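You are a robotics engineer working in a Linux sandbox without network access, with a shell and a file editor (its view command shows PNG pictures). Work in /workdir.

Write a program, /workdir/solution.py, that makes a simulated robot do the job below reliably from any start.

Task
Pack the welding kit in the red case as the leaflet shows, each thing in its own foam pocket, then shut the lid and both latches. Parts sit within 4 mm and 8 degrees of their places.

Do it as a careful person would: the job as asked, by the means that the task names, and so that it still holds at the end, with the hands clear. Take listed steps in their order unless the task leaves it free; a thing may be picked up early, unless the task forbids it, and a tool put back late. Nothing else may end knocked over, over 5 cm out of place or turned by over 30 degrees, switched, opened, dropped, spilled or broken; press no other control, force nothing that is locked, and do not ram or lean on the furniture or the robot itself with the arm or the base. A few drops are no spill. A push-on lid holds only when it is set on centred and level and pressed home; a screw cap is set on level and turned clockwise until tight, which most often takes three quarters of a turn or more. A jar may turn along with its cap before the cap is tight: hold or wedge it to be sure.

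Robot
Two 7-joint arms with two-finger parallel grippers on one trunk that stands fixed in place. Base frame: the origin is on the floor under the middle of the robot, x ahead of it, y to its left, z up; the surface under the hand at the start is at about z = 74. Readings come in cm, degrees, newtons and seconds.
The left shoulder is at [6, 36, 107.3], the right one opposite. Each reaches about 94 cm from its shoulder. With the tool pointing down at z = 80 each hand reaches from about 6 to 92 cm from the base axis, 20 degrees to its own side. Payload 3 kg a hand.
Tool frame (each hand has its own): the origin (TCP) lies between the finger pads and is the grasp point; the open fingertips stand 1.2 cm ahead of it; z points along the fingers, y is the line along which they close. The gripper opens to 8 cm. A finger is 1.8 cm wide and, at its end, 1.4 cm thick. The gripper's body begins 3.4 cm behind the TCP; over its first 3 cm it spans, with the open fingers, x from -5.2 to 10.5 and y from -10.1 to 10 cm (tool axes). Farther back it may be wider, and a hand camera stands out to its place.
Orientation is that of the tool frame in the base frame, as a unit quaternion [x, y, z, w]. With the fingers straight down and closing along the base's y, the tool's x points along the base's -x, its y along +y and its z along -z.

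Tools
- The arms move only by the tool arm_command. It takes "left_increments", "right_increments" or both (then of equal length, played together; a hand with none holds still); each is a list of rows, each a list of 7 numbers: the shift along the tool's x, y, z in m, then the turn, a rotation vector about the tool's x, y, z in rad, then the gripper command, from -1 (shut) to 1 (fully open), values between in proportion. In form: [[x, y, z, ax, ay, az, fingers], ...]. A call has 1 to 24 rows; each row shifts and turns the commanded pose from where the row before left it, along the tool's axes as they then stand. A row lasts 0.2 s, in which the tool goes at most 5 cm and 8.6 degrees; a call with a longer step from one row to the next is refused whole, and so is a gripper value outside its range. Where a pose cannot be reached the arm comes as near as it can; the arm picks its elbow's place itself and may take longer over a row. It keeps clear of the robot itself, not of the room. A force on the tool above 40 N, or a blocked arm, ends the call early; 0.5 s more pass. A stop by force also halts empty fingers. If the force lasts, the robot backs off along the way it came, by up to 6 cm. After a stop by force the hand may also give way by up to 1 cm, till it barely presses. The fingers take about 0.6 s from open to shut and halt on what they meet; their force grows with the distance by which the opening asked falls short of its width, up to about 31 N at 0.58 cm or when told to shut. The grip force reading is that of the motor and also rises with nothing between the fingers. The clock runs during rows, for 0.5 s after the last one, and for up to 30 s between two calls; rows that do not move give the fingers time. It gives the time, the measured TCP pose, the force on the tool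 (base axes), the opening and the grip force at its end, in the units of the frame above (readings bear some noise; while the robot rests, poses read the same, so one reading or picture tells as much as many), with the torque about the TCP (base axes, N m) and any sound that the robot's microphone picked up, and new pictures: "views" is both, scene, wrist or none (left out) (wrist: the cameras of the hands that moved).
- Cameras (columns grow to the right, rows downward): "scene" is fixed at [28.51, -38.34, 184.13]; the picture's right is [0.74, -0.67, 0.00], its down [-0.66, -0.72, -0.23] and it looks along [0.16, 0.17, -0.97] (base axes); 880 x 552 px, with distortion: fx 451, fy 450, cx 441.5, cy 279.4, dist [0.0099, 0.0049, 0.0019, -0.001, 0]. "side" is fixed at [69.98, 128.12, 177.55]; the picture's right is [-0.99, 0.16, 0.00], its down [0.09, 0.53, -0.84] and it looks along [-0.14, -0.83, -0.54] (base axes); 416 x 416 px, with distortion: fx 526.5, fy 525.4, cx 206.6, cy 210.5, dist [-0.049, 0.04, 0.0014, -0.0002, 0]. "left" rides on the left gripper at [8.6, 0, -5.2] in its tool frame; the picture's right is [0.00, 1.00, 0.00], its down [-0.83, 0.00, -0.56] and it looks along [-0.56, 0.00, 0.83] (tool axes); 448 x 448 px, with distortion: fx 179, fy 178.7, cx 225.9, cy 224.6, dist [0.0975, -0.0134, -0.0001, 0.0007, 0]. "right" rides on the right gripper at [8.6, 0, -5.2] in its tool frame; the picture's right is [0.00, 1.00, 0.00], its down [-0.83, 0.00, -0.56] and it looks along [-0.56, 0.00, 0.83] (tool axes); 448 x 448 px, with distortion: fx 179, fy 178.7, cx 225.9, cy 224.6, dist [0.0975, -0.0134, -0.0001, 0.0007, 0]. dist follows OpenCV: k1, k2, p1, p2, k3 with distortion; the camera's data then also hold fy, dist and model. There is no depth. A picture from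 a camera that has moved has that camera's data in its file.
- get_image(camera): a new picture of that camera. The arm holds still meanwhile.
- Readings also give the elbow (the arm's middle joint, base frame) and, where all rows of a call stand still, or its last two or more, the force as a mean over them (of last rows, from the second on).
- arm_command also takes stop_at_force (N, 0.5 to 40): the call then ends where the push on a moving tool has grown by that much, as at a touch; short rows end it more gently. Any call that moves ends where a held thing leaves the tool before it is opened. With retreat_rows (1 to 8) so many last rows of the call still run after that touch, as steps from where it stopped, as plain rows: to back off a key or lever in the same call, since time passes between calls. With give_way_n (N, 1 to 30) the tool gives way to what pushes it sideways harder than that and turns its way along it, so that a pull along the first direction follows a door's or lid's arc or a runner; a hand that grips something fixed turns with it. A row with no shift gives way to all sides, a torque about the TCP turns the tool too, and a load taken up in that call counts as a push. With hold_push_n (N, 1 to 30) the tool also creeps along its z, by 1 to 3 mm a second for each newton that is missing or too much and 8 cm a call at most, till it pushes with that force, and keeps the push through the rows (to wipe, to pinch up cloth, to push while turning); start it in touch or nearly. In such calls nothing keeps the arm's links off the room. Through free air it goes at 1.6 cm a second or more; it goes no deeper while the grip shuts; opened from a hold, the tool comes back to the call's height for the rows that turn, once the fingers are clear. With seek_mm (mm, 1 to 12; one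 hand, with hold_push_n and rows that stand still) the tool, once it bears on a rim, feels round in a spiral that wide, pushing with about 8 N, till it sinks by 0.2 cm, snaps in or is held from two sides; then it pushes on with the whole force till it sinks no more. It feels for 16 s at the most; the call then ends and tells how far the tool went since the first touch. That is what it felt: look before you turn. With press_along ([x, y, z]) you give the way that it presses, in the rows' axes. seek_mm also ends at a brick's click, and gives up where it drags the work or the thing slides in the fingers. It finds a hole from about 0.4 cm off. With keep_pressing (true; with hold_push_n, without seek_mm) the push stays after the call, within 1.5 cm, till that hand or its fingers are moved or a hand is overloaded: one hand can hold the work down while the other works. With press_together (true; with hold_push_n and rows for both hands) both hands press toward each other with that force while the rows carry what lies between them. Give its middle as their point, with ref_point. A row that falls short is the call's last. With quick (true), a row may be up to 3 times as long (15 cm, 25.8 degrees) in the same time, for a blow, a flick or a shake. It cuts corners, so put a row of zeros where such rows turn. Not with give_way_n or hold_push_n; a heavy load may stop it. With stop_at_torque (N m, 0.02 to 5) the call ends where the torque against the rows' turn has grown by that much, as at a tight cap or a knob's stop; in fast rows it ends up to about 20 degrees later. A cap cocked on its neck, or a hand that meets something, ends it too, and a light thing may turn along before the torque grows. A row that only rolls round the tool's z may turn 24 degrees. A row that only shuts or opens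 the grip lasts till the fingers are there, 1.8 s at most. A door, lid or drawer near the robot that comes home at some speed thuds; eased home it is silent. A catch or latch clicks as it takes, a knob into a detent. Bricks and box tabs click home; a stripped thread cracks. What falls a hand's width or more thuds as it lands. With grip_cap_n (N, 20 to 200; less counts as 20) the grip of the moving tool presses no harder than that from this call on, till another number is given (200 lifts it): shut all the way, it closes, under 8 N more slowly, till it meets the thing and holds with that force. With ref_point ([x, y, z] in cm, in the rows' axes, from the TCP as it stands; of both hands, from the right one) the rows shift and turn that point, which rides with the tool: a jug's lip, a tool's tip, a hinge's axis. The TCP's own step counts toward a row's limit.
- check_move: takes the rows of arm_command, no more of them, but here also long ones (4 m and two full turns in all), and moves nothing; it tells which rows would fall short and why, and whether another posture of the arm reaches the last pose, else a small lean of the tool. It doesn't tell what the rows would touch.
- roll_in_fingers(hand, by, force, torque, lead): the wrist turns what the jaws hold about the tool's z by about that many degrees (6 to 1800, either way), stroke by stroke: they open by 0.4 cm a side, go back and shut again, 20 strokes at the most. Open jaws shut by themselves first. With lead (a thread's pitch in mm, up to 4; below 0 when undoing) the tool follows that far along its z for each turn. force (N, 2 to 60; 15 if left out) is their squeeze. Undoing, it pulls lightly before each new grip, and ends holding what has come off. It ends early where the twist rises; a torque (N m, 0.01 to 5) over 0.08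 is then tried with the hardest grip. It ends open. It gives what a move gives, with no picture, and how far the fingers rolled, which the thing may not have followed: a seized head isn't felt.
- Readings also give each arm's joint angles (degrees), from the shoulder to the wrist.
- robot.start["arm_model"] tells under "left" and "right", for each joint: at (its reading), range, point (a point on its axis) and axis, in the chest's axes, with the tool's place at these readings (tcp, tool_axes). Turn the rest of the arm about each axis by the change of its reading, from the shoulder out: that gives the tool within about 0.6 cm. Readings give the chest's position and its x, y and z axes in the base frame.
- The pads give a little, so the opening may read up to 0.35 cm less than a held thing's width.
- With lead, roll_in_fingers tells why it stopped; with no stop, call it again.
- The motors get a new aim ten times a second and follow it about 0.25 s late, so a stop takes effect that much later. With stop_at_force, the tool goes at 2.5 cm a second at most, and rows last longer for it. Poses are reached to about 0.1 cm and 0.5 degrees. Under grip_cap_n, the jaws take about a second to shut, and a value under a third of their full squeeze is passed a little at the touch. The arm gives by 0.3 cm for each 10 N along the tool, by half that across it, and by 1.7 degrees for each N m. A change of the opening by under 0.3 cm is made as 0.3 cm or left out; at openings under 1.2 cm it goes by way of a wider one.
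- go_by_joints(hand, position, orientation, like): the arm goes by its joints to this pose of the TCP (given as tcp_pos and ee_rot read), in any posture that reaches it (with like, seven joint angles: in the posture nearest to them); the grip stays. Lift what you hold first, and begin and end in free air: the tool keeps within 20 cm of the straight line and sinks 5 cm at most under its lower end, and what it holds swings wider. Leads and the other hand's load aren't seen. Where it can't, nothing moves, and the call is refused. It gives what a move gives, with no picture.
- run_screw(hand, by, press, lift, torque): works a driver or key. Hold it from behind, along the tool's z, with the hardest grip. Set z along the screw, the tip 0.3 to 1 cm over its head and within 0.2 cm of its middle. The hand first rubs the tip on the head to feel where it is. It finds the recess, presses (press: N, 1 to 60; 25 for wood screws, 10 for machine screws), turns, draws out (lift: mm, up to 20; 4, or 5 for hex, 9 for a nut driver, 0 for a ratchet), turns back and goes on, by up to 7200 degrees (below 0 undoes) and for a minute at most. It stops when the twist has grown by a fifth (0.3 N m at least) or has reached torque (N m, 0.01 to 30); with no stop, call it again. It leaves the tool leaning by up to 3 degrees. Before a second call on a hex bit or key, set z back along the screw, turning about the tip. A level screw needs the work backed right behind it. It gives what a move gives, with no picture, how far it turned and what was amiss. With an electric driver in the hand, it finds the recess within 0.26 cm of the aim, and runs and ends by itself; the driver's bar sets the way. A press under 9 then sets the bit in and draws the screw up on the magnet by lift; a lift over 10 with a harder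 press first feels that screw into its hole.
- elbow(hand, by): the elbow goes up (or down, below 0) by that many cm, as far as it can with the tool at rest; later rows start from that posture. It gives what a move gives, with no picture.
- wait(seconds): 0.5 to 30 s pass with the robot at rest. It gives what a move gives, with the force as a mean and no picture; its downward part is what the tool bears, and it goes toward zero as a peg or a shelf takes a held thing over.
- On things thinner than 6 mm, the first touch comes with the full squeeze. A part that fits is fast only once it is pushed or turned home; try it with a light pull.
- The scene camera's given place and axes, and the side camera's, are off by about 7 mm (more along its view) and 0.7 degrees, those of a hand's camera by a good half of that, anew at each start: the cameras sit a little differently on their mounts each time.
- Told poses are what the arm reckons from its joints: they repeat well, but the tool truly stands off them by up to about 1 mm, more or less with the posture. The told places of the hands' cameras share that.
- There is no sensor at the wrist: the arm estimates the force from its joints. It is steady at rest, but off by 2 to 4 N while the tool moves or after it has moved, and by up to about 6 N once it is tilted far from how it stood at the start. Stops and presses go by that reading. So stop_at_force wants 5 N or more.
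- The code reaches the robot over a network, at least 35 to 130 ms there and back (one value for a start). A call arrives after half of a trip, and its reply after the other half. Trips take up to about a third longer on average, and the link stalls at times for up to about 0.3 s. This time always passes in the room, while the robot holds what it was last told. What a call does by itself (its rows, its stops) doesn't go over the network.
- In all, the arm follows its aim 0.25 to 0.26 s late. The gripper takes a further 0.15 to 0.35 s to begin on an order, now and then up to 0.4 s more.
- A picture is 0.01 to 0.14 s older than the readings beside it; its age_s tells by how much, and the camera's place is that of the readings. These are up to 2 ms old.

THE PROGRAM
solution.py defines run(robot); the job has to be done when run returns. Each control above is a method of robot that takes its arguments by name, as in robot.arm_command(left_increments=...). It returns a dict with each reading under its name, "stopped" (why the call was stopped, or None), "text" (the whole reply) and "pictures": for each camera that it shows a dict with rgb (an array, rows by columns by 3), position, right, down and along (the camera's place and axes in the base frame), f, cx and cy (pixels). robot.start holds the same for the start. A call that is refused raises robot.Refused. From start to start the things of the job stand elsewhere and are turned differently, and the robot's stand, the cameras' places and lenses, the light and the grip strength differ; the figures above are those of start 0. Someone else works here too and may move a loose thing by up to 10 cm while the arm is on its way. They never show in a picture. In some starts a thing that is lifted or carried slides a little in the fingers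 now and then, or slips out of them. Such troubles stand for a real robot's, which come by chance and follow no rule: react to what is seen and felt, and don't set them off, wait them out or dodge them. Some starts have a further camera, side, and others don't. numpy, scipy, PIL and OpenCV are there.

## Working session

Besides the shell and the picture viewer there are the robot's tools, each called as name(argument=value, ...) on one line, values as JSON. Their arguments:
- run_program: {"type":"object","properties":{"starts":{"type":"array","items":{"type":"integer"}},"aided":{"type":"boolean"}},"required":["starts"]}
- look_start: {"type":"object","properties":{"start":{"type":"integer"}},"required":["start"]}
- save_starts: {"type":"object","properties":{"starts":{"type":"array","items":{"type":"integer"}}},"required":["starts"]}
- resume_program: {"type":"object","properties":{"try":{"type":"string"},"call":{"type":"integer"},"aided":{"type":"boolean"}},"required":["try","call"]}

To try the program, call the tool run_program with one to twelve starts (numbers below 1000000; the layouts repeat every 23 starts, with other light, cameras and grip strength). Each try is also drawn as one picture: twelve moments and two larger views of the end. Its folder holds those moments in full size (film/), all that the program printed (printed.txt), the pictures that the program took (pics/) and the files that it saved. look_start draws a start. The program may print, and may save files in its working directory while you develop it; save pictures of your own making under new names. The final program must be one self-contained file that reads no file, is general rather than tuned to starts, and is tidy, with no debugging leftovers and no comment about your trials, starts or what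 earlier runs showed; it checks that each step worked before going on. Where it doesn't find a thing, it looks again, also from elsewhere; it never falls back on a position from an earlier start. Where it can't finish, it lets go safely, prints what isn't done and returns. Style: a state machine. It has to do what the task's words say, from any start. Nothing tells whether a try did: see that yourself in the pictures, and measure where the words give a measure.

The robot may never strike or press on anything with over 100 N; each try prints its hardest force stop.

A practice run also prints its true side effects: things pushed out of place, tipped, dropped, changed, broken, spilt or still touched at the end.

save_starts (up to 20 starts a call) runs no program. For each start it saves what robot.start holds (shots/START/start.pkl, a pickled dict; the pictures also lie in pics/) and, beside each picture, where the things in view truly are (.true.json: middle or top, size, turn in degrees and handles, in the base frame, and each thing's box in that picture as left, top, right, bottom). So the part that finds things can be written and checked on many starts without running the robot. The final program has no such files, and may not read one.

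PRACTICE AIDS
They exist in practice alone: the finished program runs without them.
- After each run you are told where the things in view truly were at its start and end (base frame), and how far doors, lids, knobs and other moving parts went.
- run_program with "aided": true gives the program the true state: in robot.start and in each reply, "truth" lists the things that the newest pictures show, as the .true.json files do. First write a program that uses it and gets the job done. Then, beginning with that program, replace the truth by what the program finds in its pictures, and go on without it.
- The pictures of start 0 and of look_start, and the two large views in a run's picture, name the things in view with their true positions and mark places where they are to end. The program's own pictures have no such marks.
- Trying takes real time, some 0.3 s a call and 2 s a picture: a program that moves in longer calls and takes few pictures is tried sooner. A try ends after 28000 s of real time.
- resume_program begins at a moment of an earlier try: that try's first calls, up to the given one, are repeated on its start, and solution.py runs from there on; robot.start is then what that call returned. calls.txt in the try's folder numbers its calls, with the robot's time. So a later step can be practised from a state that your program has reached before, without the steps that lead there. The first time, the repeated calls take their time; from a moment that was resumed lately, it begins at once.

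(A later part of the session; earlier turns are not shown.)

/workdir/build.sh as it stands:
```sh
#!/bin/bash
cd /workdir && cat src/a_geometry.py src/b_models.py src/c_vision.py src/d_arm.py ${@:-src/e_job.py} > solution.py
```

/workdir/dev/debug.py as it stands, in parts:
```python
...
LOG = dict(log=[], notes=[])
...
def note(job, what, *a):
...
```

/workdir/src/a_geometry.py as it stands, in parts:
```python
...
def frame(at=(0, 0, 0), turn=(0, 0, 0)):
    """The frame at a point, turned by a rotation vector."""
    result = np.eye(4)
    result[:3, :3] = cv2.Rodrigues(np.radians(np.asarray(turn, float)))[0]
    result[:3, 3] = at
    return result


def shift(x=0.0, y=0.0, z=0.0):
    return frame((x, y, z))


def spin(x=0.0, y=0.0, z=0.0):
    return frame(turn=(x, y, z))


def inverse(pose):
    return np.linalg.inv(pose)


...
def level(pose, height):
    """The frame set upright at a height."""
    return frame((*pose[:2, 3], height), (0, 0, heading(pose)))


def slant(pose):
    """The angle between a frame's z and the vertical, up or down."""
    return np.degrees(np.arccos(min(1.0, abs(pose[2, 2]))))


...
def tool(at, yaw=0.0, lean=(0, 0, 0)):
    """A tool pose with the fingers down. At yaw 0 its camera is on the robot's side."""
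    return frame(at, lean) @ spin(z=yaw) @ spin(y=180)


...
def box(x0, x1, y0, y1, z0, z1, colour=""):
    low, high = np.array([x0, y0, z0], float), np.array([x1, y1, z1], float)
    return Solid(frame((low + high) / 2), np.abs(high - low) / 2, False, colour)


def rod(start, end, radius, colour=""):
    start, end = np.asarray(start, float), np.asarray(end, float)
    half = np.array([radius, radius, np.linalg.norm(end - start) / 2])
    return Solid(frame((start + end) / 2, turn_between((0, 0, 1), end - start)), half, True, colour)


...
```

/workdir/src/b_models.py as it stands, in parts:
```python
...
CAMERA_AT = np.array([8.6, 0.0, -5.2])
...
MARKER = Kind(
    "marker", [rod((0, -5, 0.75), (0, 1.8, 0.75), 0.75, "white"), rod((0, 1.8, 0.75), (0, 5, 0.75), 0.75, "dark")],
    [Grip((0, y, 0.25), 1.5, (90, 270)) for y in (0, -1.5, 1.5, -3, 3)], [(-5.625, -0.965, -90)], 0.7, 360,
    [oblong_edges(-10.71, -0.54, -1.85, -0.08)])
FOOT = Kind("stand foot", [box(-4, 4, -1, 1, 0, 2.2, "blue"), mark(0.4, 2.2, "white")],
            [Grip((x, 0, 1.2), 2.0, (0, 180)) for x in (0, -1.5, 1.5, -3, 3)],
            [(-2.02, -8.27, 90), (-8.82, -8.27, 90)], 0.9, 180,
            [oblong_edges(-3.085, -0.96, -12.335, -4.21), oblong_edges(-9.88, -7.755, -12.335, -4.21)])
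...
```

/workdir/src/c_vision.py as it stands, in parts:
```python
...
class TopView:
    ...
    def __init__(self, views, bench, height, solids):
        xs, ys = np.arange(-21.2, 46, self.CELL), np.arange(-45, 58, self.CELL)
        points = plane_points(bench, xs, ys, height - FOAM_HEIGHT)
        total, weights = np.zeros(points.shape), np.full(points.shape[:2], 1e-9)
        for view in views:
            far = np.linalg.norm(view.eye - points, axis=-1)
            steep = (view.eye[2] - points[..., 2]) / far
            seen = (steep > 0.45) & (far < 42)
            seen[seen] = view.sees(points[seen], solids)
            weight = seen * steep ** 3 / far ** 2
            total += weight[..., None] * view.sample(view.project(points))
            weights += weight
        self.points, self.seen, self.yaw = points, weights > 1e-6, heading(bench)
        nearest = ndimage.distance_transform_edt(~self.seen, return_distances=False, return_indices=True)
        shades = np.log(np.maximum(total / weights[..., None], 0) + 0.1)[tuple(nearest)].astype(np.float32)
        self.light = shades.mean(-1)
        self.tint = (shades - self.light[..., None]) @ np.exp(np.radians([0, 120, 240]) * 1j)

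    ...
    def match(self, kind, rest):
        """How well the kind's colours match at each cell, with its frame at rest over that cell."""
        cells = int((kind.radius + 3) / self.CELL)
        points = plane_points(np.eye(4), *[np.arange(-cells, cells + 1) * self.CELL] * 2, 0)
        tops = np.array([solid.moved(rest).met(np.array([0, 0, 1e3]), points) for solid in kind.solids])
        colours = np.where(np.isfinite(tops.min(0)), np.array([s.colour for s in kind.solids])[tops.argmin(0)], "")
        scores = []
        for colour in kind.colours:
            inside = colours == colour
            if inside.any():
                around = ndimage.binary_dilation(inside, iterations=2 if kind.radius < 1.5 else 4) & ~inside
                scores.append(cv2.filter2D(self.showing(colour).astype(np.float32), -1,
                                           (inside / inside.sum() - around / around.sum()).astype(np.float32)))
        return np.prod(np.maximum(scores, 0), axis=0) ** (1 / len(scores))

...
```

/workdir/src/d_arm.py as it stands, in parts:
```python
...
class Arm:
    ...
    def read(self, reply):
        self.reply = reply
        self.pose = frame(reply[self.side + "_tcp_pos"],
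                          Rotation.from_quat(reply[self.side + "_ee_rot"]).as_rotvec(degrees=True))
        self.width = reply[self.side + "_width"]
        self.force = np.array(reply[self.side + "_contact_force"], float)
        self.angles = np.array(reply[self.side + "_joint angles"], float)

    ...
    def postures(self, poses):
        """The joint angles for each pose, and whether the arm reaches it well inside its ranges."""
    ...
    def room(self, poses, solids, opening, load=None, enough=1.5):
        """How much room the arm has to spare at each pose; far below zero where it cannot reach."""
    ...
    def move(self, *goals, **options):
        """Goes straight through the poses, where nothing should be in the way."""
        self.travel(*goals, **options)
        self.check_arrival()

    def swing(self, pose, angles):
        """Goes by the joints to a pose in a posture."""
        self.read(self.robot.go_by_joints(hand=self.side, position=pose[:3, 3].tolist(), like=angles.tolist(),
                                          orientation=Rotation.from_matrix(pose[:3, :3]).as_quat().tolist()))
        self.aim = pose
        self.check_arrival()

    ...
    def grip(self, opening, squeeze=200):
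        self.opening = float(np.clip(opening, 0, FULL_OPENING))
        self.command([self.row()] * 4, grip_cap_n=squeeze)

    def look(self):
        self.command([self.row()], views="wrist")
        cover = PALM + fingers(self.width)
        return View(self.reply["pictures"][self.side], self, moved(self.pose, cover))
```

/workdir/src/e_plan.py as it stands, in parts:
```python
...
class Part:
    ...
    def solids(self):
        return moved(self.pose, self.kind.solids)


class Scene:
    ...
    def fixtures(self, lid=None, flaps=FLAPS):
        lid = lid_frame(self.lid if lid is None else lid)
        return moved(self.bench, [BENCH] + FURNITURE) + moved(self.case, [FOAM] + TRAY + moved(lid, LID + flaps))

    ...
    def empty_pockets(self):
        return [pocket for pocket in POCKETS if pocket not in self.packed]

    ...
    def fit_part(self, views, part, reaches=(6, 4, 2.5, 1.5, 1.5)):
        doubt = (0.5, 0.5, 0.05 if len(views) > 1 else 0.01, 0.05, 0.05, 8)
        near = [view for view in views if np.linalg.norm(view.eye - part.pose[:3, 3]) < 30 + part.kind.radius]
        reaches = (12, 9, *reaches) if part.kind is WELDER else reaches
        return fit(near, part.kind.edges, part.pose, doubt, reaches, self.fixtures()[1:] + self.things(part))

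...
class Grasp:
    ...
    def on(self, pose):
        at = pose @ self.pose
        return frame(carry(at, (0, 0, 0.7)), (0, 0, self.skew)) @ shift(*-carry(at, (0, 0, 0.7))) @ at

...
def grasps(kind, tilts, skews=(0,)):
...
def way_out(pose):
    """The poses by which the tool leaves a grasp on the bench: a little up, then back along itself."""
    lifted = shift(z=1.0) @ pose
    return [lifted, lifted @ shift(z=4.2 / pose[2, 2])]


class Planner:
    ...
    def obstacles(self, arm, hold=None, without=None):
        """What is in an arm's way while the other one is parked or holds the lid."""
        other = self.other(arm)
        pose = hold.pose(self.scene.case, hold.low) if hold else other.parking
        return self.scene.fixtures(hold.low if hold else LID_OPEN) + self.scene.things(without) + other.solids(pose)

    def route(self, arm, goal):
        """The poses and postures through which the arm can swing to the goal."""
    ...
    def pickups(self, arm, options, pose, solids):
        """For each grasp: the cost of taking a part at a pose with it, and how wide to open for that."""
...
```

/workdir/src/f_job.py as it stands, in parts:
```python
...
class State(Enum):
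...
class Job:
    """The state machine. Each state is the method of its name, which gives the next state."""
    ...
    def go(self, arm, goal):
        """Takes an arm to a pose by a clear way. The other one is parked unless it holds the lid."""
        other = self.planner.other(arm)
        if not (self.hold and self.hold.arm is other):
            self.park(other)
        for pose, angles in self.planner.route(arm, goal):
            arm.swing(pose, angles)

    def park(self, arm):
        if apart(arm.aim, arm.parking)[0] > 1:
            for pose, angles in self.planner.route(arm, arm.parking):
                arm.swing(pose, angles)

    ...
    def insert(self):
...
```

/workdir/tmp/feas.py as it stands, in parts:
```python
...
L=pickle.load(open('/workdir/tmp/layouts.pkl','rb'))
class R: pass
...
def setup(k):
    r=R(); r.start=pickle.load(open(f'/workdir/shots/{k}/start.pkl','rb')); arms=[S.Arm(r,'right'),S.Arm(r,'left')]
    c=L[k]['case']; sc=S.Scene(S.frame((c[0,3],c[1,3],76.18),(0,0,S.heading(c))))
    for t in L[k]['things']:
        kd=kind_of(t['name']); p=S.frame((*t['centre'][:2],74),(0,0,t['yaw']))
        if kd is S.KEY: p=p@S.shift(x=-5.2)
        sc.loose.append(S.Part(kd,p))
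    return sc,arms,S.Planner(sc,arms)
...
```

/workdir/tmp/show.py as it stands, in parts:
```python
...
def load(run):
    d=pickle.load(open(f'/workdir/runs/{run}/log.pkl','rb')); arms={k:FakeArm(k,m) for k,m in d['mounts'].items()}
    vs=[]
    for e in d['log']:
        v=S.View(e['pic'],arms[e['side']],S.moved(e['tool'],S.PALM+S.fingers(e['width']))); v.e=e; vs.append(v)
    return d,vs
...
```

View /workdir/tmp/m.png

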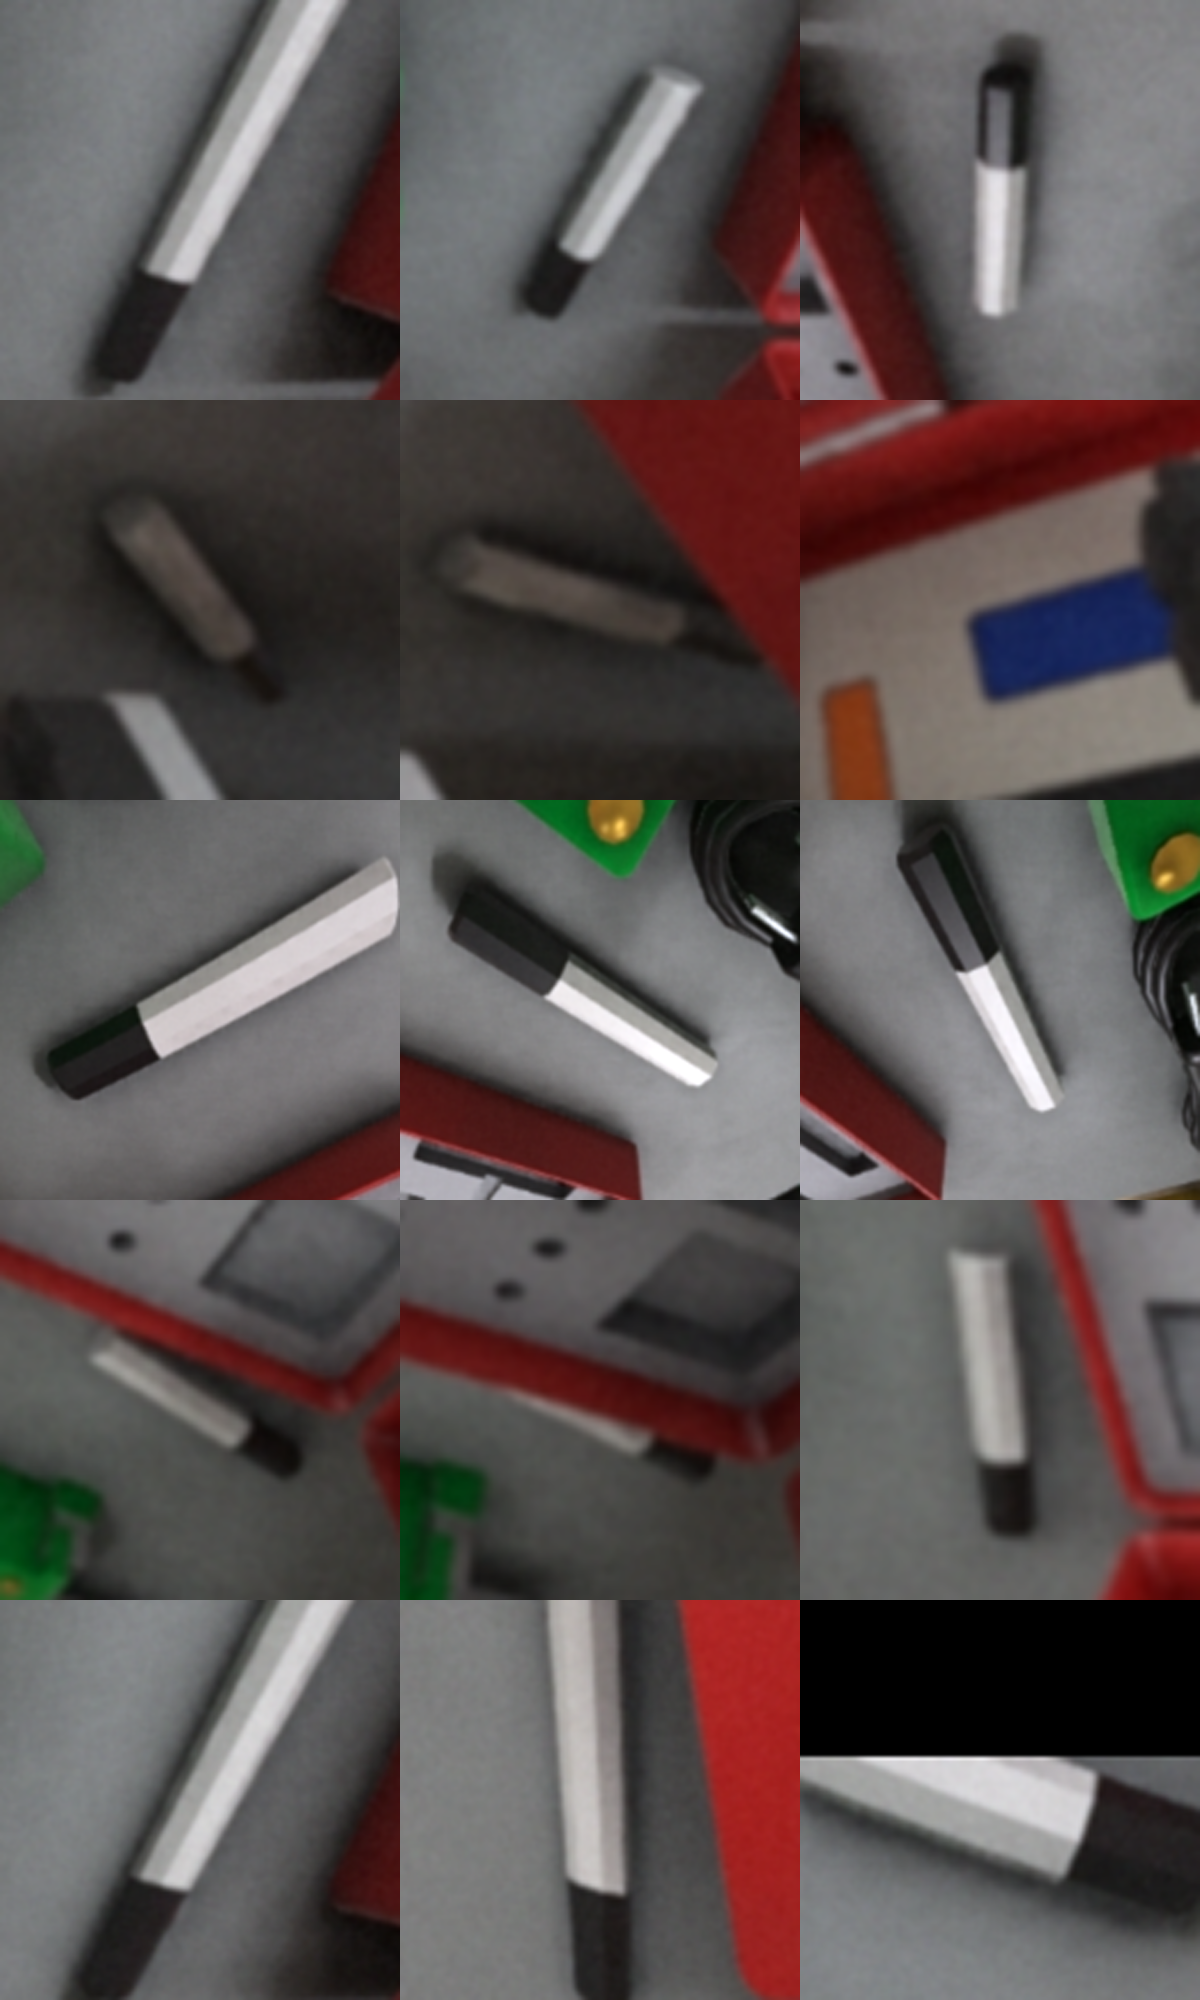

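```bash
cd /workdir; python3 - <<'E'
p='src/b_models.py'; s=open(p).read()
s=s.replace('''    "marker", [rod((0, -5, 0.75), (0, 1.8, 0.75), 0.75, "white"), rod((0, 1.8, 0.75), (0, 5, 0.75), 0.75, "dark")],
''','''    "marker", [box(-0.75, 0.75, -5, 1.8, 1.02, 1.06, "white"), box(-0.31, 0.31, -5, 1.8, 1.06, 1.5, "white"),
               box(-0.7, 0.7, -5, 1.8, 0, 1.02), rod((0, 1.8, 0.75), (0, 5, 0.75), 0.77, "dark")],
''')
open(p,'w').write(s)
p='src/c_vision.py'; s=open(p).read()
s=s.replace('''            inside = colours == colour
''','''            inside = (colours == colour) | (colours == "hole") & (colour == "dark")
''')
s=s.replace("weight = seen * steep ** 3 / far ** 2","weight = seen * steep ** 10 / far ** 2")
s=s.replace("np.full(points.shape[:2], 1e-9)","np.full(points.shape[:2], 1e-12)").replace("weights > 1e-6","weights > 1e-9")
open(p,'w').write(s)
E
./build.sh src/e_plan.py src/f_job.py dev/debug.py; python3 tmp/t14.py | grep -v ' as .* 0\.[0-3]'; python3 tmp/t13.py | head -20
```

```text
0.9834720615861346 [46.65 -9.04 76.18] 0.17097293470358488 [-0.18 -0.06  0.16] [-0.31  0.18 -0.28]
0.9819160877235007 [46.54 -9.13 76.18] -0.07893540368307733 [-0.62  0.19 -0.96] [-0.4   0.18 -0.05]
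small cup die as small cup die 0.89 242 [-0.4  26.65 -2.16] 2
small cup die as small nose die 0.47 197 [-0.42 26.68 -2.14] 0
large cup die as large cup die 0.73 211 [-18.19   6.13  -2.17] 0
marker as marker 0.52 238 [  9.05 -23.76  -2.18] -103
small nose die as small nose die 0.9 413 [ 0.   35.84 -2.19] 1
small cup die [(-17.4, -16.0, 0), (-0.6, 26.6, 0), (-18.6, 6.2, 0), (12.2, -25.0, 0), (12.6, -17.8, 0), (13.6, 17.4, 0), (29.8, 23.0, 0), (-0.0, 35.6, 0), (-9.8, -32.0, 0), (4.8, -36.4, 0), (-0.8, -32.6, 0), (-15.8, 23.8, 0)]
large cup die [(-18.4, 6.4, 0), (0.2, 26.6, 0), (-16.6, 23.8, 0), (0.4, 35.8, 0), (13.0, 17.6, 0), (-0.4, -33.0, 0), (12.6, -25.2, 0), (-9.0, -32.2, 0), (13.4, -17.8, 0), (-17.0, 32.0, 0), (17.8, -8.0, 0), (29.0, 23.0, 0)]
marker [(9.0, -24.0, -110), (11.4, -20.4, -20), (-21.2, 4.4, 50), (-21.2, 4.4, -50), (-20.8, 7.4, 120), (-0.0, 29.4, 170), (1.2, -36.2, -90), (-2.0, 24.2, -30), (-21.0, -16.0, -100), (-19.6, 9.4, -170), (8.4, -38.8, -10), (-14.2, -17.4, 80), (0.8, 24.2, 30)]
0.9834720615861346 [46.65 -9.04 76.18] 0.17097293470358488 [-0.18 -0.06  0.16] [-0.31  0.18 -0.28]
0.9819160877235007 [46.54 -9.13 76.18] -0.07893540368307733 [-0.62  0.19 -0.96] [-0.4   0.18 -0.05]
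25.877448797225952
welder [  1.54 -36.1   -2.15] finished welder with tied flex [ 0.13 -0.13]
wooden block [-10.55  38.53  -2.16] die bolt [ 6.84 -3.78]
tape measure [-17.53 -15.86  -2.16] yellow tape measure [0.09 0.04]
stand foot [ 8.03 28.71 -2.18] blue stand foot [ 0.01 -0.03]
stand foot [16.59 36.46 -2.16] blue stand foot [-0.02 -0.09]
marker [  9.06 -23.77  -2.18] pipe marker [ 0.07 -0.11]
coupler [ 7.38 43.61 -2.28] white trial coupler [-0.03 -0.03]
coupler [21.67 46.37 -2.26] white trial coupler [-0.03 -0.08]
small nose die [ 0.01 35.84 -2.19] small nose die [-0.01 -0.09]
small cup die [-0.4  26.65 -2.15] small cup die [ 0.08 -0.08]
medium nose die [-17.02  23.85  -2.12] medium nose die [ 0.05 -0.06]
large nose die [-17.05  31.87  -2.26] large nose die [ 0.03 -0.13]
large cup die [-18.2    6.13  -2.18] large cup die [0.15 0.03]
bolt [-17.34  42.23  -2.21] die bolt [ 0.06 -0.07]
bolt [ 4.52 35.81 -2.24] die bolt [ 0.   -0.03]
bolt [-6.76 24.65 -2.09] die bolt [ 0.01 -0.07]
[('finished welder with tied flex', array([  1., -36.,   1.])), ('small cup die', array([-0., 27., -1.])), ('small nose die', array([ 0., 36., -0.])), ('medium cup die', array([19., 12., -1.])), ('medium nose die', array([-17.,  24.,  -0.])), ('large cup die', array([-18.,   6.,  -0.])), ('large nose die', array([-17.,  32.,  -0.])), ('die bolt', array([-7., 25., -1.])), ('die bolt', array([ 5., 36., -1.])), ('die bolt', array([-17.,  42.,  -1.])), ('white trial coupler', array([22., 46., -0.])), ('white trial coupler', array([ 7., 44., -0.])), ('blue stand foot', array([ 8., 29., -1.])), ('blue stand foot', array([17., 37., -1.])), ('yellow tape measure', array([-18., -16.,  -1.])), ('pipe marker', array([  9., -24.,  -1.]))]
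```

```bash
cd /workdir
cat > dev/k1.py <<'E'

SKIP = set()
Job.pocket = property(lambda s: [p for p in s.scene.empty_pockets() if p not in SKIP][0])
def _search(s):
    SKIP.add(s.pocket); return State.CHOOSE
Job.search = _search
_choose = Job.choose
def choose(s):
    if not [p for p in s.scene.empty_pockets() if p not in SKIP]: return State.DONE
    return _choose(s)
Job.choose = choose
def _recover(s):
    arm = s.plan.arm; arm.look()
    if arm.load:
        arm.grip(arm.load.width + .6); arm.load = None
    arm.move(shift(z=6) @ arm.aim); arm.look(); SKIP.add(s.pocket); return State.CHOOSE
Job.recover = _recover
_survey = Job.survey
def survey(s):
    st = _survey(s); R, L = s.arms
    # hand photos
    s.park(L); s.park(R)
    for yaw, w in ((0, 8), (90, 8), (180, 3), (-90, 0)):
        if yaw == 0:
            s.go(R, tool((36, -14, 104), yaw))
            p = tool((0, 0, 0), 0); 
            for rot in (0,):
                p = frame((0,0,0)); p[:3,:3] = spin(x=-62)[:3,:3] @ tool((0,0,0), 90)[:3,:3]
                p = shift(*(np.array((36, 14, 110)) - p[:3,:3] @ CAMERA_AT)) @ p
            print('L ok', L.postures([p]), (p @ spin(y=-34))[:3,2])
            for pose, angles in s.planner.route(L, p): L.swing(pose, angles)
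        else:
            g = tool((36, -14, 104), yaw)
            if yaw == -90: g0 = tool((36,-14,104), 30); R.swing(g0, R.postures([g0])[0][0])
            R.swing(g, R.postures([g])[0][0])
        R.grip(w); L.look(); print('photo', len(LOG['log'])-1); LOG['notes'].append((len(LOG['log'])-1, 'hand', R.pose.copy(), R.width, R.angles.copy()))
    R.grip(8); s.park(L); s.park(R)
    # skew tests
    for kind, arm, skew, squeeze in ((FOOT, L, 55, 200), (FOOT, L, -55, 20), (MARKER, R, -55, 200)):
        part = [p for p in s.scene.loose if p.kind is kind][0]
        opts = [g for g in grasps(kind, (0, 20, -20), (skew, -skew)) if np.hypot(*g.pose[:2,3]) < 1]
        c, o = s.planner.pickups(arm, opts, part.pose, s.planner.obstacles(arm, None, part))
        if not np.isfinite(c.min()): print('no skew'); continue
        g = opts[c.argmin()]; arm.grip(o[c.argmin()]); at = g.on(part.pose); lifted, hover = way_out(at)
        s.go(arm, hover); arm.move(lifted, at, step=.5); arm.look(); arm.grip(0, squeeze); print('skew', kind.name, g.skew, slant(at), 'w', arm.width, arm.force); arm.look()
        arm.grip(0, squeeze); print('   later', arm.width)
        arm.grip(arm.width + .8); arm.grip(0, squeeze); print('   again', arm.width)
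        arm.grip(arm.width + .8); arm.move(lifted, hover); v = arm.look()
        part.pose = level(at @ inverse(g.pose), 74); f = s.scene.fit_part([v], part, (12, 9, 6, 4, 2.5, 1.5)); note(s, 'after', f, part.pose, kind); part.pose = f.pose
    return st
Job.survey = survey
E
./build.sh src/e_plan.py src/f_job.py dev/debug.py dev/k1.py; python3 - <<'E'
import sys; sys.path.insert(0,'tmp')
from feas import *
sc,(R,L),pl=setup(12)
for sx in (-62,62):
  for yw in (90,-90):
    p=S.frame(); p[:3,:3]=S.spin(x=sx)[:3,:3]@S.tool((0,0,0),yw)[:3,:3]; p=S.shift(*(np.array((36,14,110))-p[:3,:3]@S.CAMERA_AT))@p
    print(sx,yw,L.postures([p]),(p@S.spin(y=-34))[:3,2],p[:3,3],L.room([p],sc.fixtures()+R.solids(S.tool((36,-14,104),0)),8))
E
```

```text
-62 90 (array([[ 19.3, -25.5,  -2.5, 165.8,  82.5,  57.4,  45.9]]), array([ True])) [ 0.  -0.5 -0.9] [ 36.   13.4 100. ] [1.5]
-62 -90 (array([[  38.5,  -37.5,   -5.3,  155.3,   72.9,   47.3, -103.4]]), array([ True])) [ 0.  -1.   0.1] [ 36.    5.4 115.2] [1.5]
62 90 (array([[  48.7,  -16. ,    0.7,  131.5,  -38.8,  113.7, -220. ]]), array([False])) [0.  1.  0.1] [ 36.   22.6 115.2] [-99.]
62 -90 (array([[ 54.1,   5.9,  -0.3, 128.9, -31.9, 100.1, -25.2]]), array([ True])) [ 0.   0.5 -0.9] [ 36.   14.6 100. ] [-1.3]
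```

```bash
cd /workdir; sed -i 's/tool((0,0,0), 90)\[:3,:3\]/tool((0,0,0), -90)[:3,:3]/; s/np.array((36, 14, 110))/np.array((36, 13, 112))/' dev/k1.py; ./build.sh src/e_plan.py src/f_job.py dev/debug.py dev/k1.py; python3 -c "import solution"
```

```text
(no output)
```

run_program(starts=[12], aided=true)

```text
start 12: the program ran to its end; ended at 1145 s after 613 calls; force stops 0; side effects: none; picture: runs/014_start12/film.png
truly, at the start (base frame, cm): finished welder with tied flex middle [47.9, -45.1, 76.9], turned 177.0 degrees; small cup die middle [46.1, 17.6, 75.5], turned -43.0 degrees; small nose die middle [46.6, 26.8, 75.7], turned -76.0 degrees; medium cup die middle [65.9, 2.7, 75.6], turned -102.0 degrees; medium nose die middle [29.5, 14.8, 75.8], turned -57.0 degrees; large cup die middle [28.2, -3.0, 75.7], turned -119.0 degrees; large nose die middle [29.5, 22.9, 75.9], turned -77.0 degrees; die bolt middle [39.8, 15.6, 75.6], turned -143.0 degrees; die bolt middle [51.1, 26.7, 75.6], turned -108.0 degrees; die bolt middle [29.2, 33.2, 75.6], turned 171.0 degrees; white trial coupler middle [68.3, 37.3, 75.7], turned -166.0 degrees; white trial coupler middle [54.0, 34.5, 75.7], turned 6.0 degrees; blue stand foot middle [54.6, 19.6, 75.1], turned 117.0 degrees; blue stand foot middle [63.2, 27.4, 75.1], turned -97.0 degrees; yellow tape measure middle [28.9, -25.0, 75.3], turned -111.0 degrees; pipe marker middle [55.5, -32.8, 74.7], turned -103.0 degrees
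truly, at the end (base frame, cm): finished welder with tied flex middle [52.1, -5.6, 77.5], turned -90.0 degrees; small cup die middle [43.3, 6.8, 76.1], turned 17.0 degrees; small nose die middle [37.9, 6.8, 76.3], turned -80.0 degrees; medium cup die middle [65.9, 2.7, 75.6], turned -102.0 degrees; medium nose die middle [37.9, 1.5, 76.4], turned -52.0 degrees; large cup die middle [43.3, -4.6, 76.3], turned -125.0 degrees; large nose die middle [37.9, -4.5, 76.5], turned -75.0 degrees; die bolt middle [48.8, -26.2, 76.2], turned 119.0 degrees; die bolt middle [48.7, -24.0, 76.2], turned -169.0 degrees; die bolt middle [48.6, -21.9, 76.2], turned -171.0 degrees; white trial coupler middle [49.5, 3.2, 76.3], turned 13.0 degrees; white trial coupler middle [49.4, 6.9, 76.3], turned 70.0 degrees; blue stand foot middle [44.5, -17.2, 76.3], turned 90.0 degrees; blue stand foot middle [38.0, -17.3, 76.5], turned 90.0 degrees; yellow tape measure middle [54.0, -24.1, 76.3], turned -89.0 degrees; pipe marker middle [40.8, -9.9, 76.2], turned -90.0 degrees
2 -0.03 -0.02] r[0.  0.  0.1]
[1048s cpu87 call560] CARRY 
[1048s cpu87 call560] SET_DOWN 
[1060s cpu88 call565] CHOOSE woodenblo(-11,39,0) standfoot(16,36,105)
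[1060s cpu89 call565] INSPECT stand foot [16. 36.] left yaw-75 slant0 skew0 open3.2 lid105.0
   #153 inspect 1.00 n49 d[ 0.06 -0.1  -0.  ] r[ 0.  0. -0.] z74.00
[1063s cpu89 call567] PICK stand foot [16.1 35.9] left yaw-75 slant0 skew0 open3.2 lid105.0
   #154 hover 0.97 n113 d[-0.   -0.01 -0.  ] r[0.  0.  0.1] z73.99
   #155 load 0.93 n43 d[-0.02 -0.04 -0.03] r[ 0.  0. -0.]
[1076s cpu89 call574] CARRY 
[1076s cpu89 call574] SET_DOWN 
      call577 arm_command [] stopped in row 8 (left hand): the force on the tool changed by as much as was asked; the commanded pose now lies on the row's line, as far along as the tool got
[1088s cpu90 call579] CHOOSE woodenblo(-11,39,0) standfoot(16,36,-15)
[1088s cpu91 call579] INSPECT stand foot [16. 36.] left yaw-15 slant0 skew0 open3.2 lid105.0
   #156 inspect 0.99 n50 d[ 0.14 -0.12 -0.  ] r[ 0.  0. -0.] z74.00
[1096s cpu91 call582] PICK stand foot [16.1 35.9] left yaw-15 slant0 skew0 open3.2 lid105.0
   #157 hover 0.97 n114 d[ 0.   -0.01 -0.03] r[-0.   0.   0.1] z73.97
   #158 load 0.93 n45 d[-0.02 -0.06 -0.03] r[0. 0. 0.]
[1107s cpu91 call589] CARRY 
[1107s cpu91 call589] SET_DOWN 
[1116s cpu92 call594] CHOOSE woodenblo(-11,39,0) standfoot(16,36,-15)
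[1116s cpu93 call594] INSPECT stand foot [16. 36.] left yaw-15 slant0 skew0 open3.2 lid105.0
   #159 inspect 1.00 n49 d[-0.   -0.02 -0.  ] r[0. 0. 0.] z74.00
[1119s cpu93 call596] PICK stand foot [16. 36.] left yaw-15 slant0 skew0 open3.2 lid105.0
   #160 hover 0.98 n113 d[ 0.01  0.   -0.02] r[-0.  0.  0.] z73.98
   #161 load 0.96 n45 d[-0.02 -0.08 -0.05] r[0.  0.  0.3]
[1130s cpu93 call603] CARRY 
[1130s cpu93 call603] INSERT 
   #162 load 0.95 n42 d[-0.06  0.08  0.04] r[ 0.2  0.4 -0.1]
   #162 case 1.00 n66 d[-0.03 -0.    0.02] r[-0.  -0.   0.1] z76.23
   mouth d[ 0.01 -0.03  0.07] r[ 0.1 -0.1  0.1] F[ 0.3 -0.3 -1.8] w1.96 q[ 60.  37.  -0. 110.   0.  33. -30.] ()
   down d[-0.02 -0.03  0.83] r[ 0.1 -0.2  0.1] F[-0.7  0.   0. ] w1.96 q[ 60.  38.  -0. 110.  -0.  32. -30.] (False,)
[1144s cpu94 call612] CHECK 
   #164 check 0.30 n56 d[-0.02 -0.    0.01] r[-0.  -0.5 -0.3] z75.34
[1145s cpu94 call613] CHOOSE 
[1145s cpu94 call613] SEARCH 
[1145s cpu94 call613] CHOOSE woodenblo(-11,39,0)
mounts [(array([-0.16, -0.08,  0.18]), array([-0.33,  0.01,  0.03])), (array([-0.62,  0.23, -0.96]), array([-0.31,  0.12, -0.  ]))]
```

```bash
cd /workdir; cut -c1-200 runs/014_start12/printed.txt | sed -n '15,260p' | grep -v 'INSPECT\|CARRY\|CHECK\|INSERT' | sed 's/stopped in row \([0-9]*\).*/stop row \1/; s/CHOOSE .*/CHOOSE/' | head -230
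```

```text
   #12 calibrate 0.98 n5363 d[-0. -0.  0.] r[ 0. -0. -0.] z76.18
[55s cpu8 call32] SURVEY 
L ok (array([[ 40.65, -37.71,  -5.61, 153.18,  70.99,  46.27, -99.7 ]]), array([ True])) [ 0.   -0.99  0.1 ]
photo 26
photo 27
photo 28
photo 29
skew stand foot 55 0.005081953144610177 w 1.98 [-0.5  0.9 -0.4]
   later 1.98
   again 1.98
   #32 after 0.93 n64 d[-0.23 -0.03 -0.  ] r[-0.   0.   0.1] z74.00
skew stand foot -55 0.0018159990238046757 w 1.98 [-0.5  0.8  0.5]
   later 1.98
   again 1.98
   #35 after 0.96 n64 d[-0.14  0.18 -0.  ] r[ 0.  0. -0.] z74.00
skew marker 55 0.0013955851504714528 w 1.43 [ 0.  -0.9  0.6]
   later 1.43
   again 1.43
   #38 after 0.77 n60 d[0.01 0.01 0.  ] r[-0.   0.   0.5] z74.00
[240s cpu35 call129] CHOOSE
   #39 inspect 0.77 n193 d[-0.   -0.03 -0.  ] r[ 0.  -0.   0.1] z74.02
[244s cpu36 call131] PICK welder [  1.6 -36.1] right yaw-93 slant0 skew0 open7.3 lid105.0
   #40 hover 0.79 n365 d[ 0.02 -0.02 -0.06] r[ 0.  -0.1  0. ] z73.96
   #41 load 0.73 n98 d[-0.02  0.07  0.01] r[-0.2 -0.  -0.3]
   #42 load 0.71 n92 d[-0.15 -0.01 -0.  ] r[ 0.1 -0.4 -0. ]
   #42 case 0.98 n353 d[ 0.13  0.08 -0.02] r[ 0.  0. -0.] z76.16
   mouth d[-0.03  0.04 -0.01] r[-0.1  0.   0. ] F[-0.1 -1.3 -4.8] w6.16 q[ 36.  30.   1. 122.  -1.  28.  38.] ()
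      call146 arm_command [] stop row 22
   down d[-0.04  0.06  0.02] r[ 0.1 -0.1  0. ] F[-1.1  0.1 -2.8] w6.16 q[ 36.  32.   1. 122.  -1.  26.  38.] (True,)
   #44 check 0.83 n121 d[0.09 0.01 0.04] r[ 0.1 -0.   0. ] z74.60
[279s cpu40 call149] CHOOSE
   #45 inspect 1.00 n84 d[ 0.01  0.02 -0.  ] r[-0.  -0.  -0.6] z74.05
[289s cpu41 call154] PICK small cup die [-0.4 26.7] left yaw-1 slant0 skew0 open4.4 lid105.0
   #46 hover 0.92 n202 d[-0.   -0.01 -0.  ] r[-0.  -0.   1.5] z74.04
   #47 load 0.73 n79 d[-0.01 -0.07  0.04] r[ 0. -0. -0.]
   #48 load 0.83 n80 d[-0.09  0.02  0.09] r[ 0.6 -0.6 -0. ]
   #48 case 0.99 n253 d[-0.13 -0.1   0.06] r[-0.1 -0.   0. ] z76.22
   mouth d[-0.    0.02 -0.01] r[0.  0.1 0.1] F[-0.6  0.2  0.1] w3.06 q[ 38.  20.  -0. 141.   0.  19.  98.] ()
      call166 arm_command [] stop row 22
   down d[-0.01  0.02  0.03] r[0.  0.1 0.1] F[0.4 0.6 0.8] w3.06 q[ 38.  23.  -0. 141.   0.  16.  98.] (True,)
   #50 check 0.78 n78 d[-0.02 -0.01 -0.09] r[-0.2 -0.1 -0. ] z74.52
[317s cpu42 call169] CHOOSE
[317s cpu42 call169] SEARCH 
[317s cpu42 call169] CHOOSE
   #51 inspect 0.96 n87 d[ 0. -0. -0.] r[-0.  -0.  -0.9] z73.98
[326s cpu43 call174] PICK large cup die [-18.2   6.1] right yaw2 slant0 skew0 open5.8 lid105.0
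   #52 hover 0.82 n200 d[ 0.    0.   -0.04] r[ 0.  -0.   1.1] z73.94
   #53 load 0.62 n84 d[-0.01  0.01 -0.02] r[ 0.1 -0.   0. ]
   #54 load 0.76 n85 d[-0.14  0.05  0.11] r[ 0.3 -0.2  0. ]
   #54 case 1.00 n522 d[ 0.15  0.1  -0.03] r[ 0.  -0.1 -0.1] z76.18
   mouth d[0.01 0.01 0.03] r[ 0.2 -0.1  0.1] F[ 1.6 -0.5 -1.4] w4.55 q[ 40.  22.   0. 139.   0.  20.  40.] ()
      call186 arm_command [] stop row 20
   down d[-0.    0.01  0.01] r[ 0.1 -0.1  0.1] F[-1.3 -0.2 -0.6] w4.55 q[ 40.  25.   0. 138.   0.  17.  40.] (True,)
   #56 check 0.70 n80 d[-0.02  0.02 -0.12] r[-0.2  1.4 -0. ] z74.46
[352s cpu44 call189] CHOOSE
   #57 inspect 1.00 n65 d[-0.    0.01  0.  ] r[-0.   0.  -0.7] z74.00
[360s cpu45 call194] PICK small nose die [-0.  35.8] left yaw6 slant0 skew0 open3.0 lid105.0
   #58 hover 0.94 n154 d[-0.   -0.01  0.04] r[-0.  -0.  -2.1] z74.04
   #59 load 0.89 n53 d[-0.02 -0.07  0.01] r[ 0. -0. -0.]
   #60 load 0.91 n55 d[-0.09  0.02  0.23] r[ 0.1 -0.4  0. ]
   #60 case 1.00 n228 d[-0.16 -0.09  0.01] r[0.  0.  0.1] z76.19
   mouth d[-0.05  0.   -0.01] r[-0.2  0.  -0.1] F[ 0.1 -0.2 -1. ] w1.89 q[ 40.  16.   2. 149.  -2.  15.  44.] ()
      call206 arm_command [] stop row 20
   down d[0.01 0.01 0.18] r[-0.2  0.  -0.1] F[-1.7  0.6 -0.4] w1.89 q[ 41.  19.   2. 149.  -2.  12.  44.] (True,)
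   #62 check 0.95 n47 d[-0.01 -0.01 -0.11] r[ 0.1  0.8 -0. ] z74.49
[386s cpu46 call209] CHOOSE
   #63 inspect 0.98 n62 d[ 0.11  0.08 -0.  ] r[ -0.   -0.  -10.6] z74.07
[396s cpu46 call214] PICK medium nose die [-16.9  23.9] right yaw-5 slant0 skew0 open3.6 lid105.0
   #64 hover 0.92 n148 d[-0.    0.01 -0.08] r[ 0.   0.  11.9] z73.99
   #65 load 0.74 n56 d[-0.03  0.03 -0.  ] r[ 0.  0. -0.]
   #66 load 0.95 n55 d[-0.1   0.02  0.07] r[-0.   0.8 -0. ]
   #66 case 0.97 n288 d[0.12 0.07 0.  ] r[-0.  -0.  -0.1] z76.19
   mouth d[-0.02 -0.01  0.01] r[-0.3  0.1 -0.1] F[ 0.6 -0.7  0.7] w2.42 q[ 50.  22.  -0. 138.  -1.  21.  50.] ()
      call226 arm_command [] stop row 21
   down d[0.03 0.03 0.01] r[-0.3  0.1 -0.1] F[-0.2 -0.8  0.3] w2.42 q[ 50.  25.  -0. 137.  -1.  19.  50.] (True,)
   #68 check 0.95 n48 d[-0.01  0.01 -0.25] r[-0.4  2.8  0. ] z74.33
[422s cpu47 call229] CHOOSE
   #69 inspect 1.00 n62 d[ 0.13  0.13 -0.  ] r[-0.   0.  -8.1] z73.91
[426s cpu48 call231] PICK large nose die [-16.9  32. ] right yaw-2 slant0 skew0 open4.3 lid105.0
   #70 hover 0.97 n145 d[-0.   -0.    0.02] r[-0.  -0.   6.3] z73.93
   #71 load 0.82 n56 d[-0.03  0.   -0.04] r[0.1 0.  0. ]
   #72 load 0.83 n57 d[-0.06  0.04  0.04] r[-0.   0.7  0. ]
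   #72 case 1.00 n423 d[ 0.   -0.   -0.01] r[ 0. -0. -0.] z76.19
   mouth d[-0.01  0.06  0.  ] r[0.  0.1 0.1] F[ 0.3  0.3 -0.5] w3.13 q[ 43.  17.   1. 146.  -0.  16.  45.] ()
      call244 arm_command [] stop row 21
   down d[ 0.05  0.06 -0.01] r[0.  0.1 0.1] F[-0.4 -0.7  0.8] w3.13 q[ 43.  21.   1. 146.  -1.  14.  45.] (True,)
   #74 check 0.80 n49 d[-0.    0.01 -0.19] r[-1.1  2.5  0. ] z74.38
[454s cpu49 call247] CHOOSE
   #75 inspect 0.96 n84 d[ 0.02 -0.03 -0.  ] r[-0.   0.  -2.6] z73.92
[462s cpu50 call252] PICK coupler [ 7.4 43.6] left yaw-3 slant0 skew0 open4.1 lid105.0
   #76 hover 0.96 n172 d[ 0.    0.   -0.03] r[-0.  0. -0.] z73.89
   #77 load 0.90 n64 d[-0.   -0.06 -0.07] r[-0. -0. -0.]
   #78 load 0.58 n62 d[ 0.07  0.04 -0.08] r[ 0.1 -1.5 -0. ]
   #78 case 1.00 n94 d[-0.17 -0.09  0.05] r[ 0.   0.1 -0. ] z76.23
   mouth d[ 0.02 -0.03  0.02] r[-0.1 -0.1 -0.3] F[-0.6  1.3 -0.8] w2.78 q[ 34.  25.  -0. 132.   0.  23.  93.] ()
      call265 arm_command [] stop row 22
   down d[-0.01  0.01 -0.09] r[-0.1 -0.1 -0.3] F[ 0.6 -1.  -0.5] w2.78 q[ 34.  28.  -0. 131.   0.  21.  93.] (True,)
   #80 check 0.95 n88 d[-0.02  0.01 -0.19] r[-0.2 -0.9 -0. ] z74.44
[494s cpu51 call268] CHOOSE
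   #81 inspect 0.91 n84 d[ 0.04 -0.02  0.  ] r[ 0.  -0.  -0.1] z73.93
[502s cpu52 call271] PICK coupler [21.7 46.4] left yaw-92 slant15 skew0 open4.1 lid105.0
   #82 hover 0.82 n149 d[-0.01  0.   -0.02] r[ 0. -0.  0.] z73.91
   #83 load 0.86 n64 d[-0.    0.02  0.02] r[0. 0. 0.]
   #84 load 0.77 n64 d[ 0.01 -0.02  0.1 ] r[-0.2 -0.4 -0. ]
   #84 case 0.99 n120 d[ 0.05  0.04 -0.05] r[-0. -0.  0.] z76.18
   mouth d[ 0.04 -0.02  0.01] r[-0.1 -0.1 -0.3] F[ 0.3  0.  -0.6] w2.76 q[ 32.  27.   5. 131.  35.  17.  93.] ()
   down d[ 0.02  0.1  -0.08] r[-0.1 -0.2 -0.2] F[-1.4  0.1  3.1] w2.76 q[ 31.  30.   7. 130.  37.  14.  91.] (False,)
   #86 check 0.90 n88 d[ 0.01  0.   -0.15] r[-0.6 -0.3  0. ] z74.42
[535s cpu54 call288] CHOOSE
   #87 inspect 0.98 n51 d[ 0.13  0.12 -0.  ] r[-0.   0.  -0.6] z73.93
[547s cpu55 call294] PICK bolt [-17.2  42.3] right yaw-18 slant8 skew0 open2.5 lid105.0
   #88 hover 0.69 n145 d[-0.   -0.   -0.01] r[ 0.  -0.   0.1] z73.93
   #89 load 0.71 n47 d[-0.    0.13 -0.05] r[0. 0. 0.]
   #90 load 0.72 n48 d[-0.    0.03  0.02] r[ 0.5 -0.3  0.1]
   #90 case 1.00 n378 d[ 0.15  0.05 -0.01] r[0. 0. 0.] z76.17
   mouth d[-0.    0.06  0.  ] r[ 0.1 -0.   0.1] F[ 0.3  1.  -0.8] w1.22 q[ 19.  19.  -1. 141.   6.  28.  13.] ()
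      call308 arm_command [] stop row 22
   down d[-0.11  0.06  0.01] r[-0.  -0.   0.1] F[-0.1  0.9 -0.1] w1.22 q[ 18.  22.  -0. 140.   6.  26.  13.] (True,)
   #92 check 0.70 n63 d[ 0.   -0.02 -0.27] r[ 0.8 -0.3 -0. ] z74.30
[576s cpu55 call311] CHOOSE
   #93 inspect 0.94 n67 d[ 0.01 -0.02  0.  ] r[-0. -0. -0.] z73.93
[585s cpu57 call316] PICK bolt [ 4.5 35.8] left yaw2 slant0 skew0 open2.5 lid105.0
   #94 hover 0.78 n165 d[ 0.   -0.01  0.04] r[-0.  -0.  -2.7] z73.98
   #95 load 0.84 n51 d[-0.01 -0.05 -0.02] r[-0.2  0.   0. ]
   #96 load 0.75 n49 d[-0.02 -0.06  0.04] r[-1.  -0.4  0. ]
   #96 case 1.00 n318 d[-0.1  -0.04  0.03] r[ 0.  0. -0.] z76.20
   mouth d[-0.03  0.01  0.03] r[ 0.1 -0.1 -0.1] F[-0.4  1.  -0.1] w1.22 q[54. 54.  1. 77. -1. 49. -6.] ()
      call330 arm_command [] stop row 22
   down d[-0.02 -0.06  0.02] r[ 0.1 -0.1 -0.1] F[0.1 1.3 1.2] w1.22 q[54. 56.  1. 76. -1. 48. -6.] (True,)
   #98 check 0.89 n63 d[ 0.01 -0.01 -0.17] r[ 0.8  0.8 -0. ] z74.42
[617s cpu59 call333] CHOOSE
   #99 inspect 0.95 n67 d[ 0.05  0.03 -0.  ] r[ 0.  -0.   1.5] z74.02
[624s cpu60 call337] PICK bolt [-6.7 24.6] left yaw8 slant0 skew0 open2.5 lid105.0
   #100 hover 0.87 n165 d[ 0.   -0.   -0.06] r[-0.  -0.   1.9] z73.96
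   #101 load 0.80 n47 d[-0.   -0.13 -0.01] r[ 0.1 -0.   0. ]
   #102 load 0.74 n42 d[-0.05  0.2  -0.04] r[-0.6 -0.1 -0. ]
   #102 case 1.00 n307 d[-0.02 -0.02 -0.02] r[-0. -0.  0.] z76.17
   mouth d[-0.02  0.08  0.02] r[ 0.1  0.1 -0. ] F[0.7 0.1 0. ] w1.2 q[ 55.  58.   1.  69.  -1.  53. -34.] ()
      call352 arm_command [] stop row 22
   down d[-0.02  0.06 -0.03] r[ 0.1  0.1 -0. ] F[-2.   1.4  0.7] w1.2 q[ 55.  60.   1.  68.  -1.  52. -34.] (True,)
   #104 check 0.91 n63 d[ 0.02  0.   -0.04] r[-0.6  1.6 -0. ] z74.53
[657s cpu61 call355] CHOOSE
   #105 inspect 0.93 n68 d[-0.09 -0.14 -0.  ] r[-0.  -0.   0.5] z74.02
[661s cpu62 call357] PICK tape measure [-17.6 -16. ] left yaw-21 slant0 skew0 open6.1 lid105.0
   #106 hover 0.80 n153 d[-0.   -0.   -0.02] r[ 0.  0. -0.] z74.00
   #107 load 0.58 n68 d[-0.01 -0.04  0.01] r[-0.1  0.   1.3]
   #108 load 0.83 n69 d[-0.16 -0.06  0.12] r[ 0.3  0.4 -0.3]
   #108 case 0.99 n159 d[-0.    0.02  0.03] r[ 0.  -0.   0.1] z76.21
   mouth d[ 0.   -0.03 -0.06] r[ 0.1  0.3 -0. ] F[-0.7  0.7 -0.8] w4.97 q[51. 62.  0. 63.  0. 56. 52.] ()
   down d[-0.01 -0.05  1.  ] r[ 0.1  0.3 -0. ] F[-1.7  1.3 -1.2] w4.97 q[51. 62.  0. 63.  0. 56. 52.] (False,)
   #110 check 0.94 n65 d[-0.02 -0.02 -0.24] r[0.2 0.6 0.8] z74.86
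[685s cpu63 call372] CHOOSE
   #111 inspect 0.72 n57 d[-0.    0.01 -0.  ] r[ 0. -0. -0.] z74.00
[698s cpu63 call380] PICK marker [  9.2 -23.7] right yaw42 slant0 skew0 open2.7 lid105.0
   #112 hover 0.75 n117 d[-0.    0.   -0.01] r[-0.  0.  0.] z73.99
   #113 load 0.87 n30 d[0.   0.   0.04] r[0.  0.  0.1]
   #114 load 0.87 n30 d[-0.    0.04  0.03] r[0.  0.6 0.1]
   #114 case 1.00 n286 d[ 0.09  0.08 -0.03] r[-0.  -0.  -0.1] z76.18
   mouth d[0.   0.03 0.05] r[ 0.  -0.2 -0.1] F[-2.   0.8 -0.5] w1.4 q[ 35.  20.   1. 148.  -3.  12.  39.] ()
   down d[-0.01  0.01  0.63] r[ 0.  -0.2 -0.1] F[-1.1  0.6 -0.5] w1.4 q[ 35.  20.   1. 148.  -3.  12.  39.] (False,)
   #116 check 0.93 n44 d[-0.    0.03 -0.13] r[-0.9  1.  -0. ] z75.35
[726s cpu65 call397] CHOOSE
   #117 inspect 1.00 n54 d[-0.01 -0.01 -0.  ] r[-0.  -0.  -0.1] z73.99
[737s cpu65 call403] PICK stand foot [ 7.6 28.8] left yaw-63 slant0 skew0 open3.2 lid105.0
   #118 hover 0.98 n118 d[ 0.01 -0.   -0.05] r[ 0.  0. -0.] z73.95
   #119 load 0.96 n52 d[-0.03 -0.03 -0.03] r[0.  0.  0.1]
   #120 load 0.96 n52 d[0.02 0.05 0.04] r[0.1 0.4 0. ]
   #120 case 1.00 n172 d[-0.09 -0.08  0.02] r[-0.   0.1  0. ] z76.20
   mouth d[ 0.05 -0.05  0.04] r[-0.1 -0.1  0. ] F[-0.6  0.3 -2. ] w1.96 q[ 54.  46.   2.  94.  -2.  40. -33.] ()
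      call418 arm_command [] stop row 15
   down d[-0.02 -0.03 -0.13] r[ 0.1 -0.1  0. ] F[0.  0.3 0.4] w1.96 q[ 54.  47.   2.  94.  -2.  39. -33.] (True,)
   #122 check 1.00 n56 d[-0.   -0.01 -0.25] r[0.7 0.4 0.1] z75.05
[771s cpu67 call421] CHOOSE
   #123 inspect 0.99 n49 d[-0.01  0.04 -0.  ] r[-0.  -0.  -0.2] z74.00
[782s cpu69 call427] PICK stand foot [16.6 36.5] left yaw83 slant0 skew0 open3.2 lid105.0
   #124 hover 0.98 n113 d[ 0.    0.   -0.04] r[-0. -0.  0.] z73.95
   #125 load 0.91 n43 d[-0.02 -0.   -0.07] r[ 0.  0. -0.]
[793s cpu70 call434] SET_DOWN 
      call437 arm_command [] stop row 7
[808s cpu71 call439] CHOOSE
   #126 inspect 1.00 n52 d[ 0.07 -0.08 -0.  ] r[-0. -0. -0.] z74.00
[815s cpu71 call441] PICK stand foot [16.1 35.9] left yaw-0 slant0 skew0 open3.2 lid105.0
   #127 hover 0.98 n116 d[ 0.   -0.01 -0.02] r[-0.   0.   0.1] z73.97
   #128 load 0.95 n45 d[-0.02 -0.07 -0.03] r[0.  0.  0.2]
[827s cpu72 call448] SET_DOWN 
      call451 arm_command [] stop row 7
```

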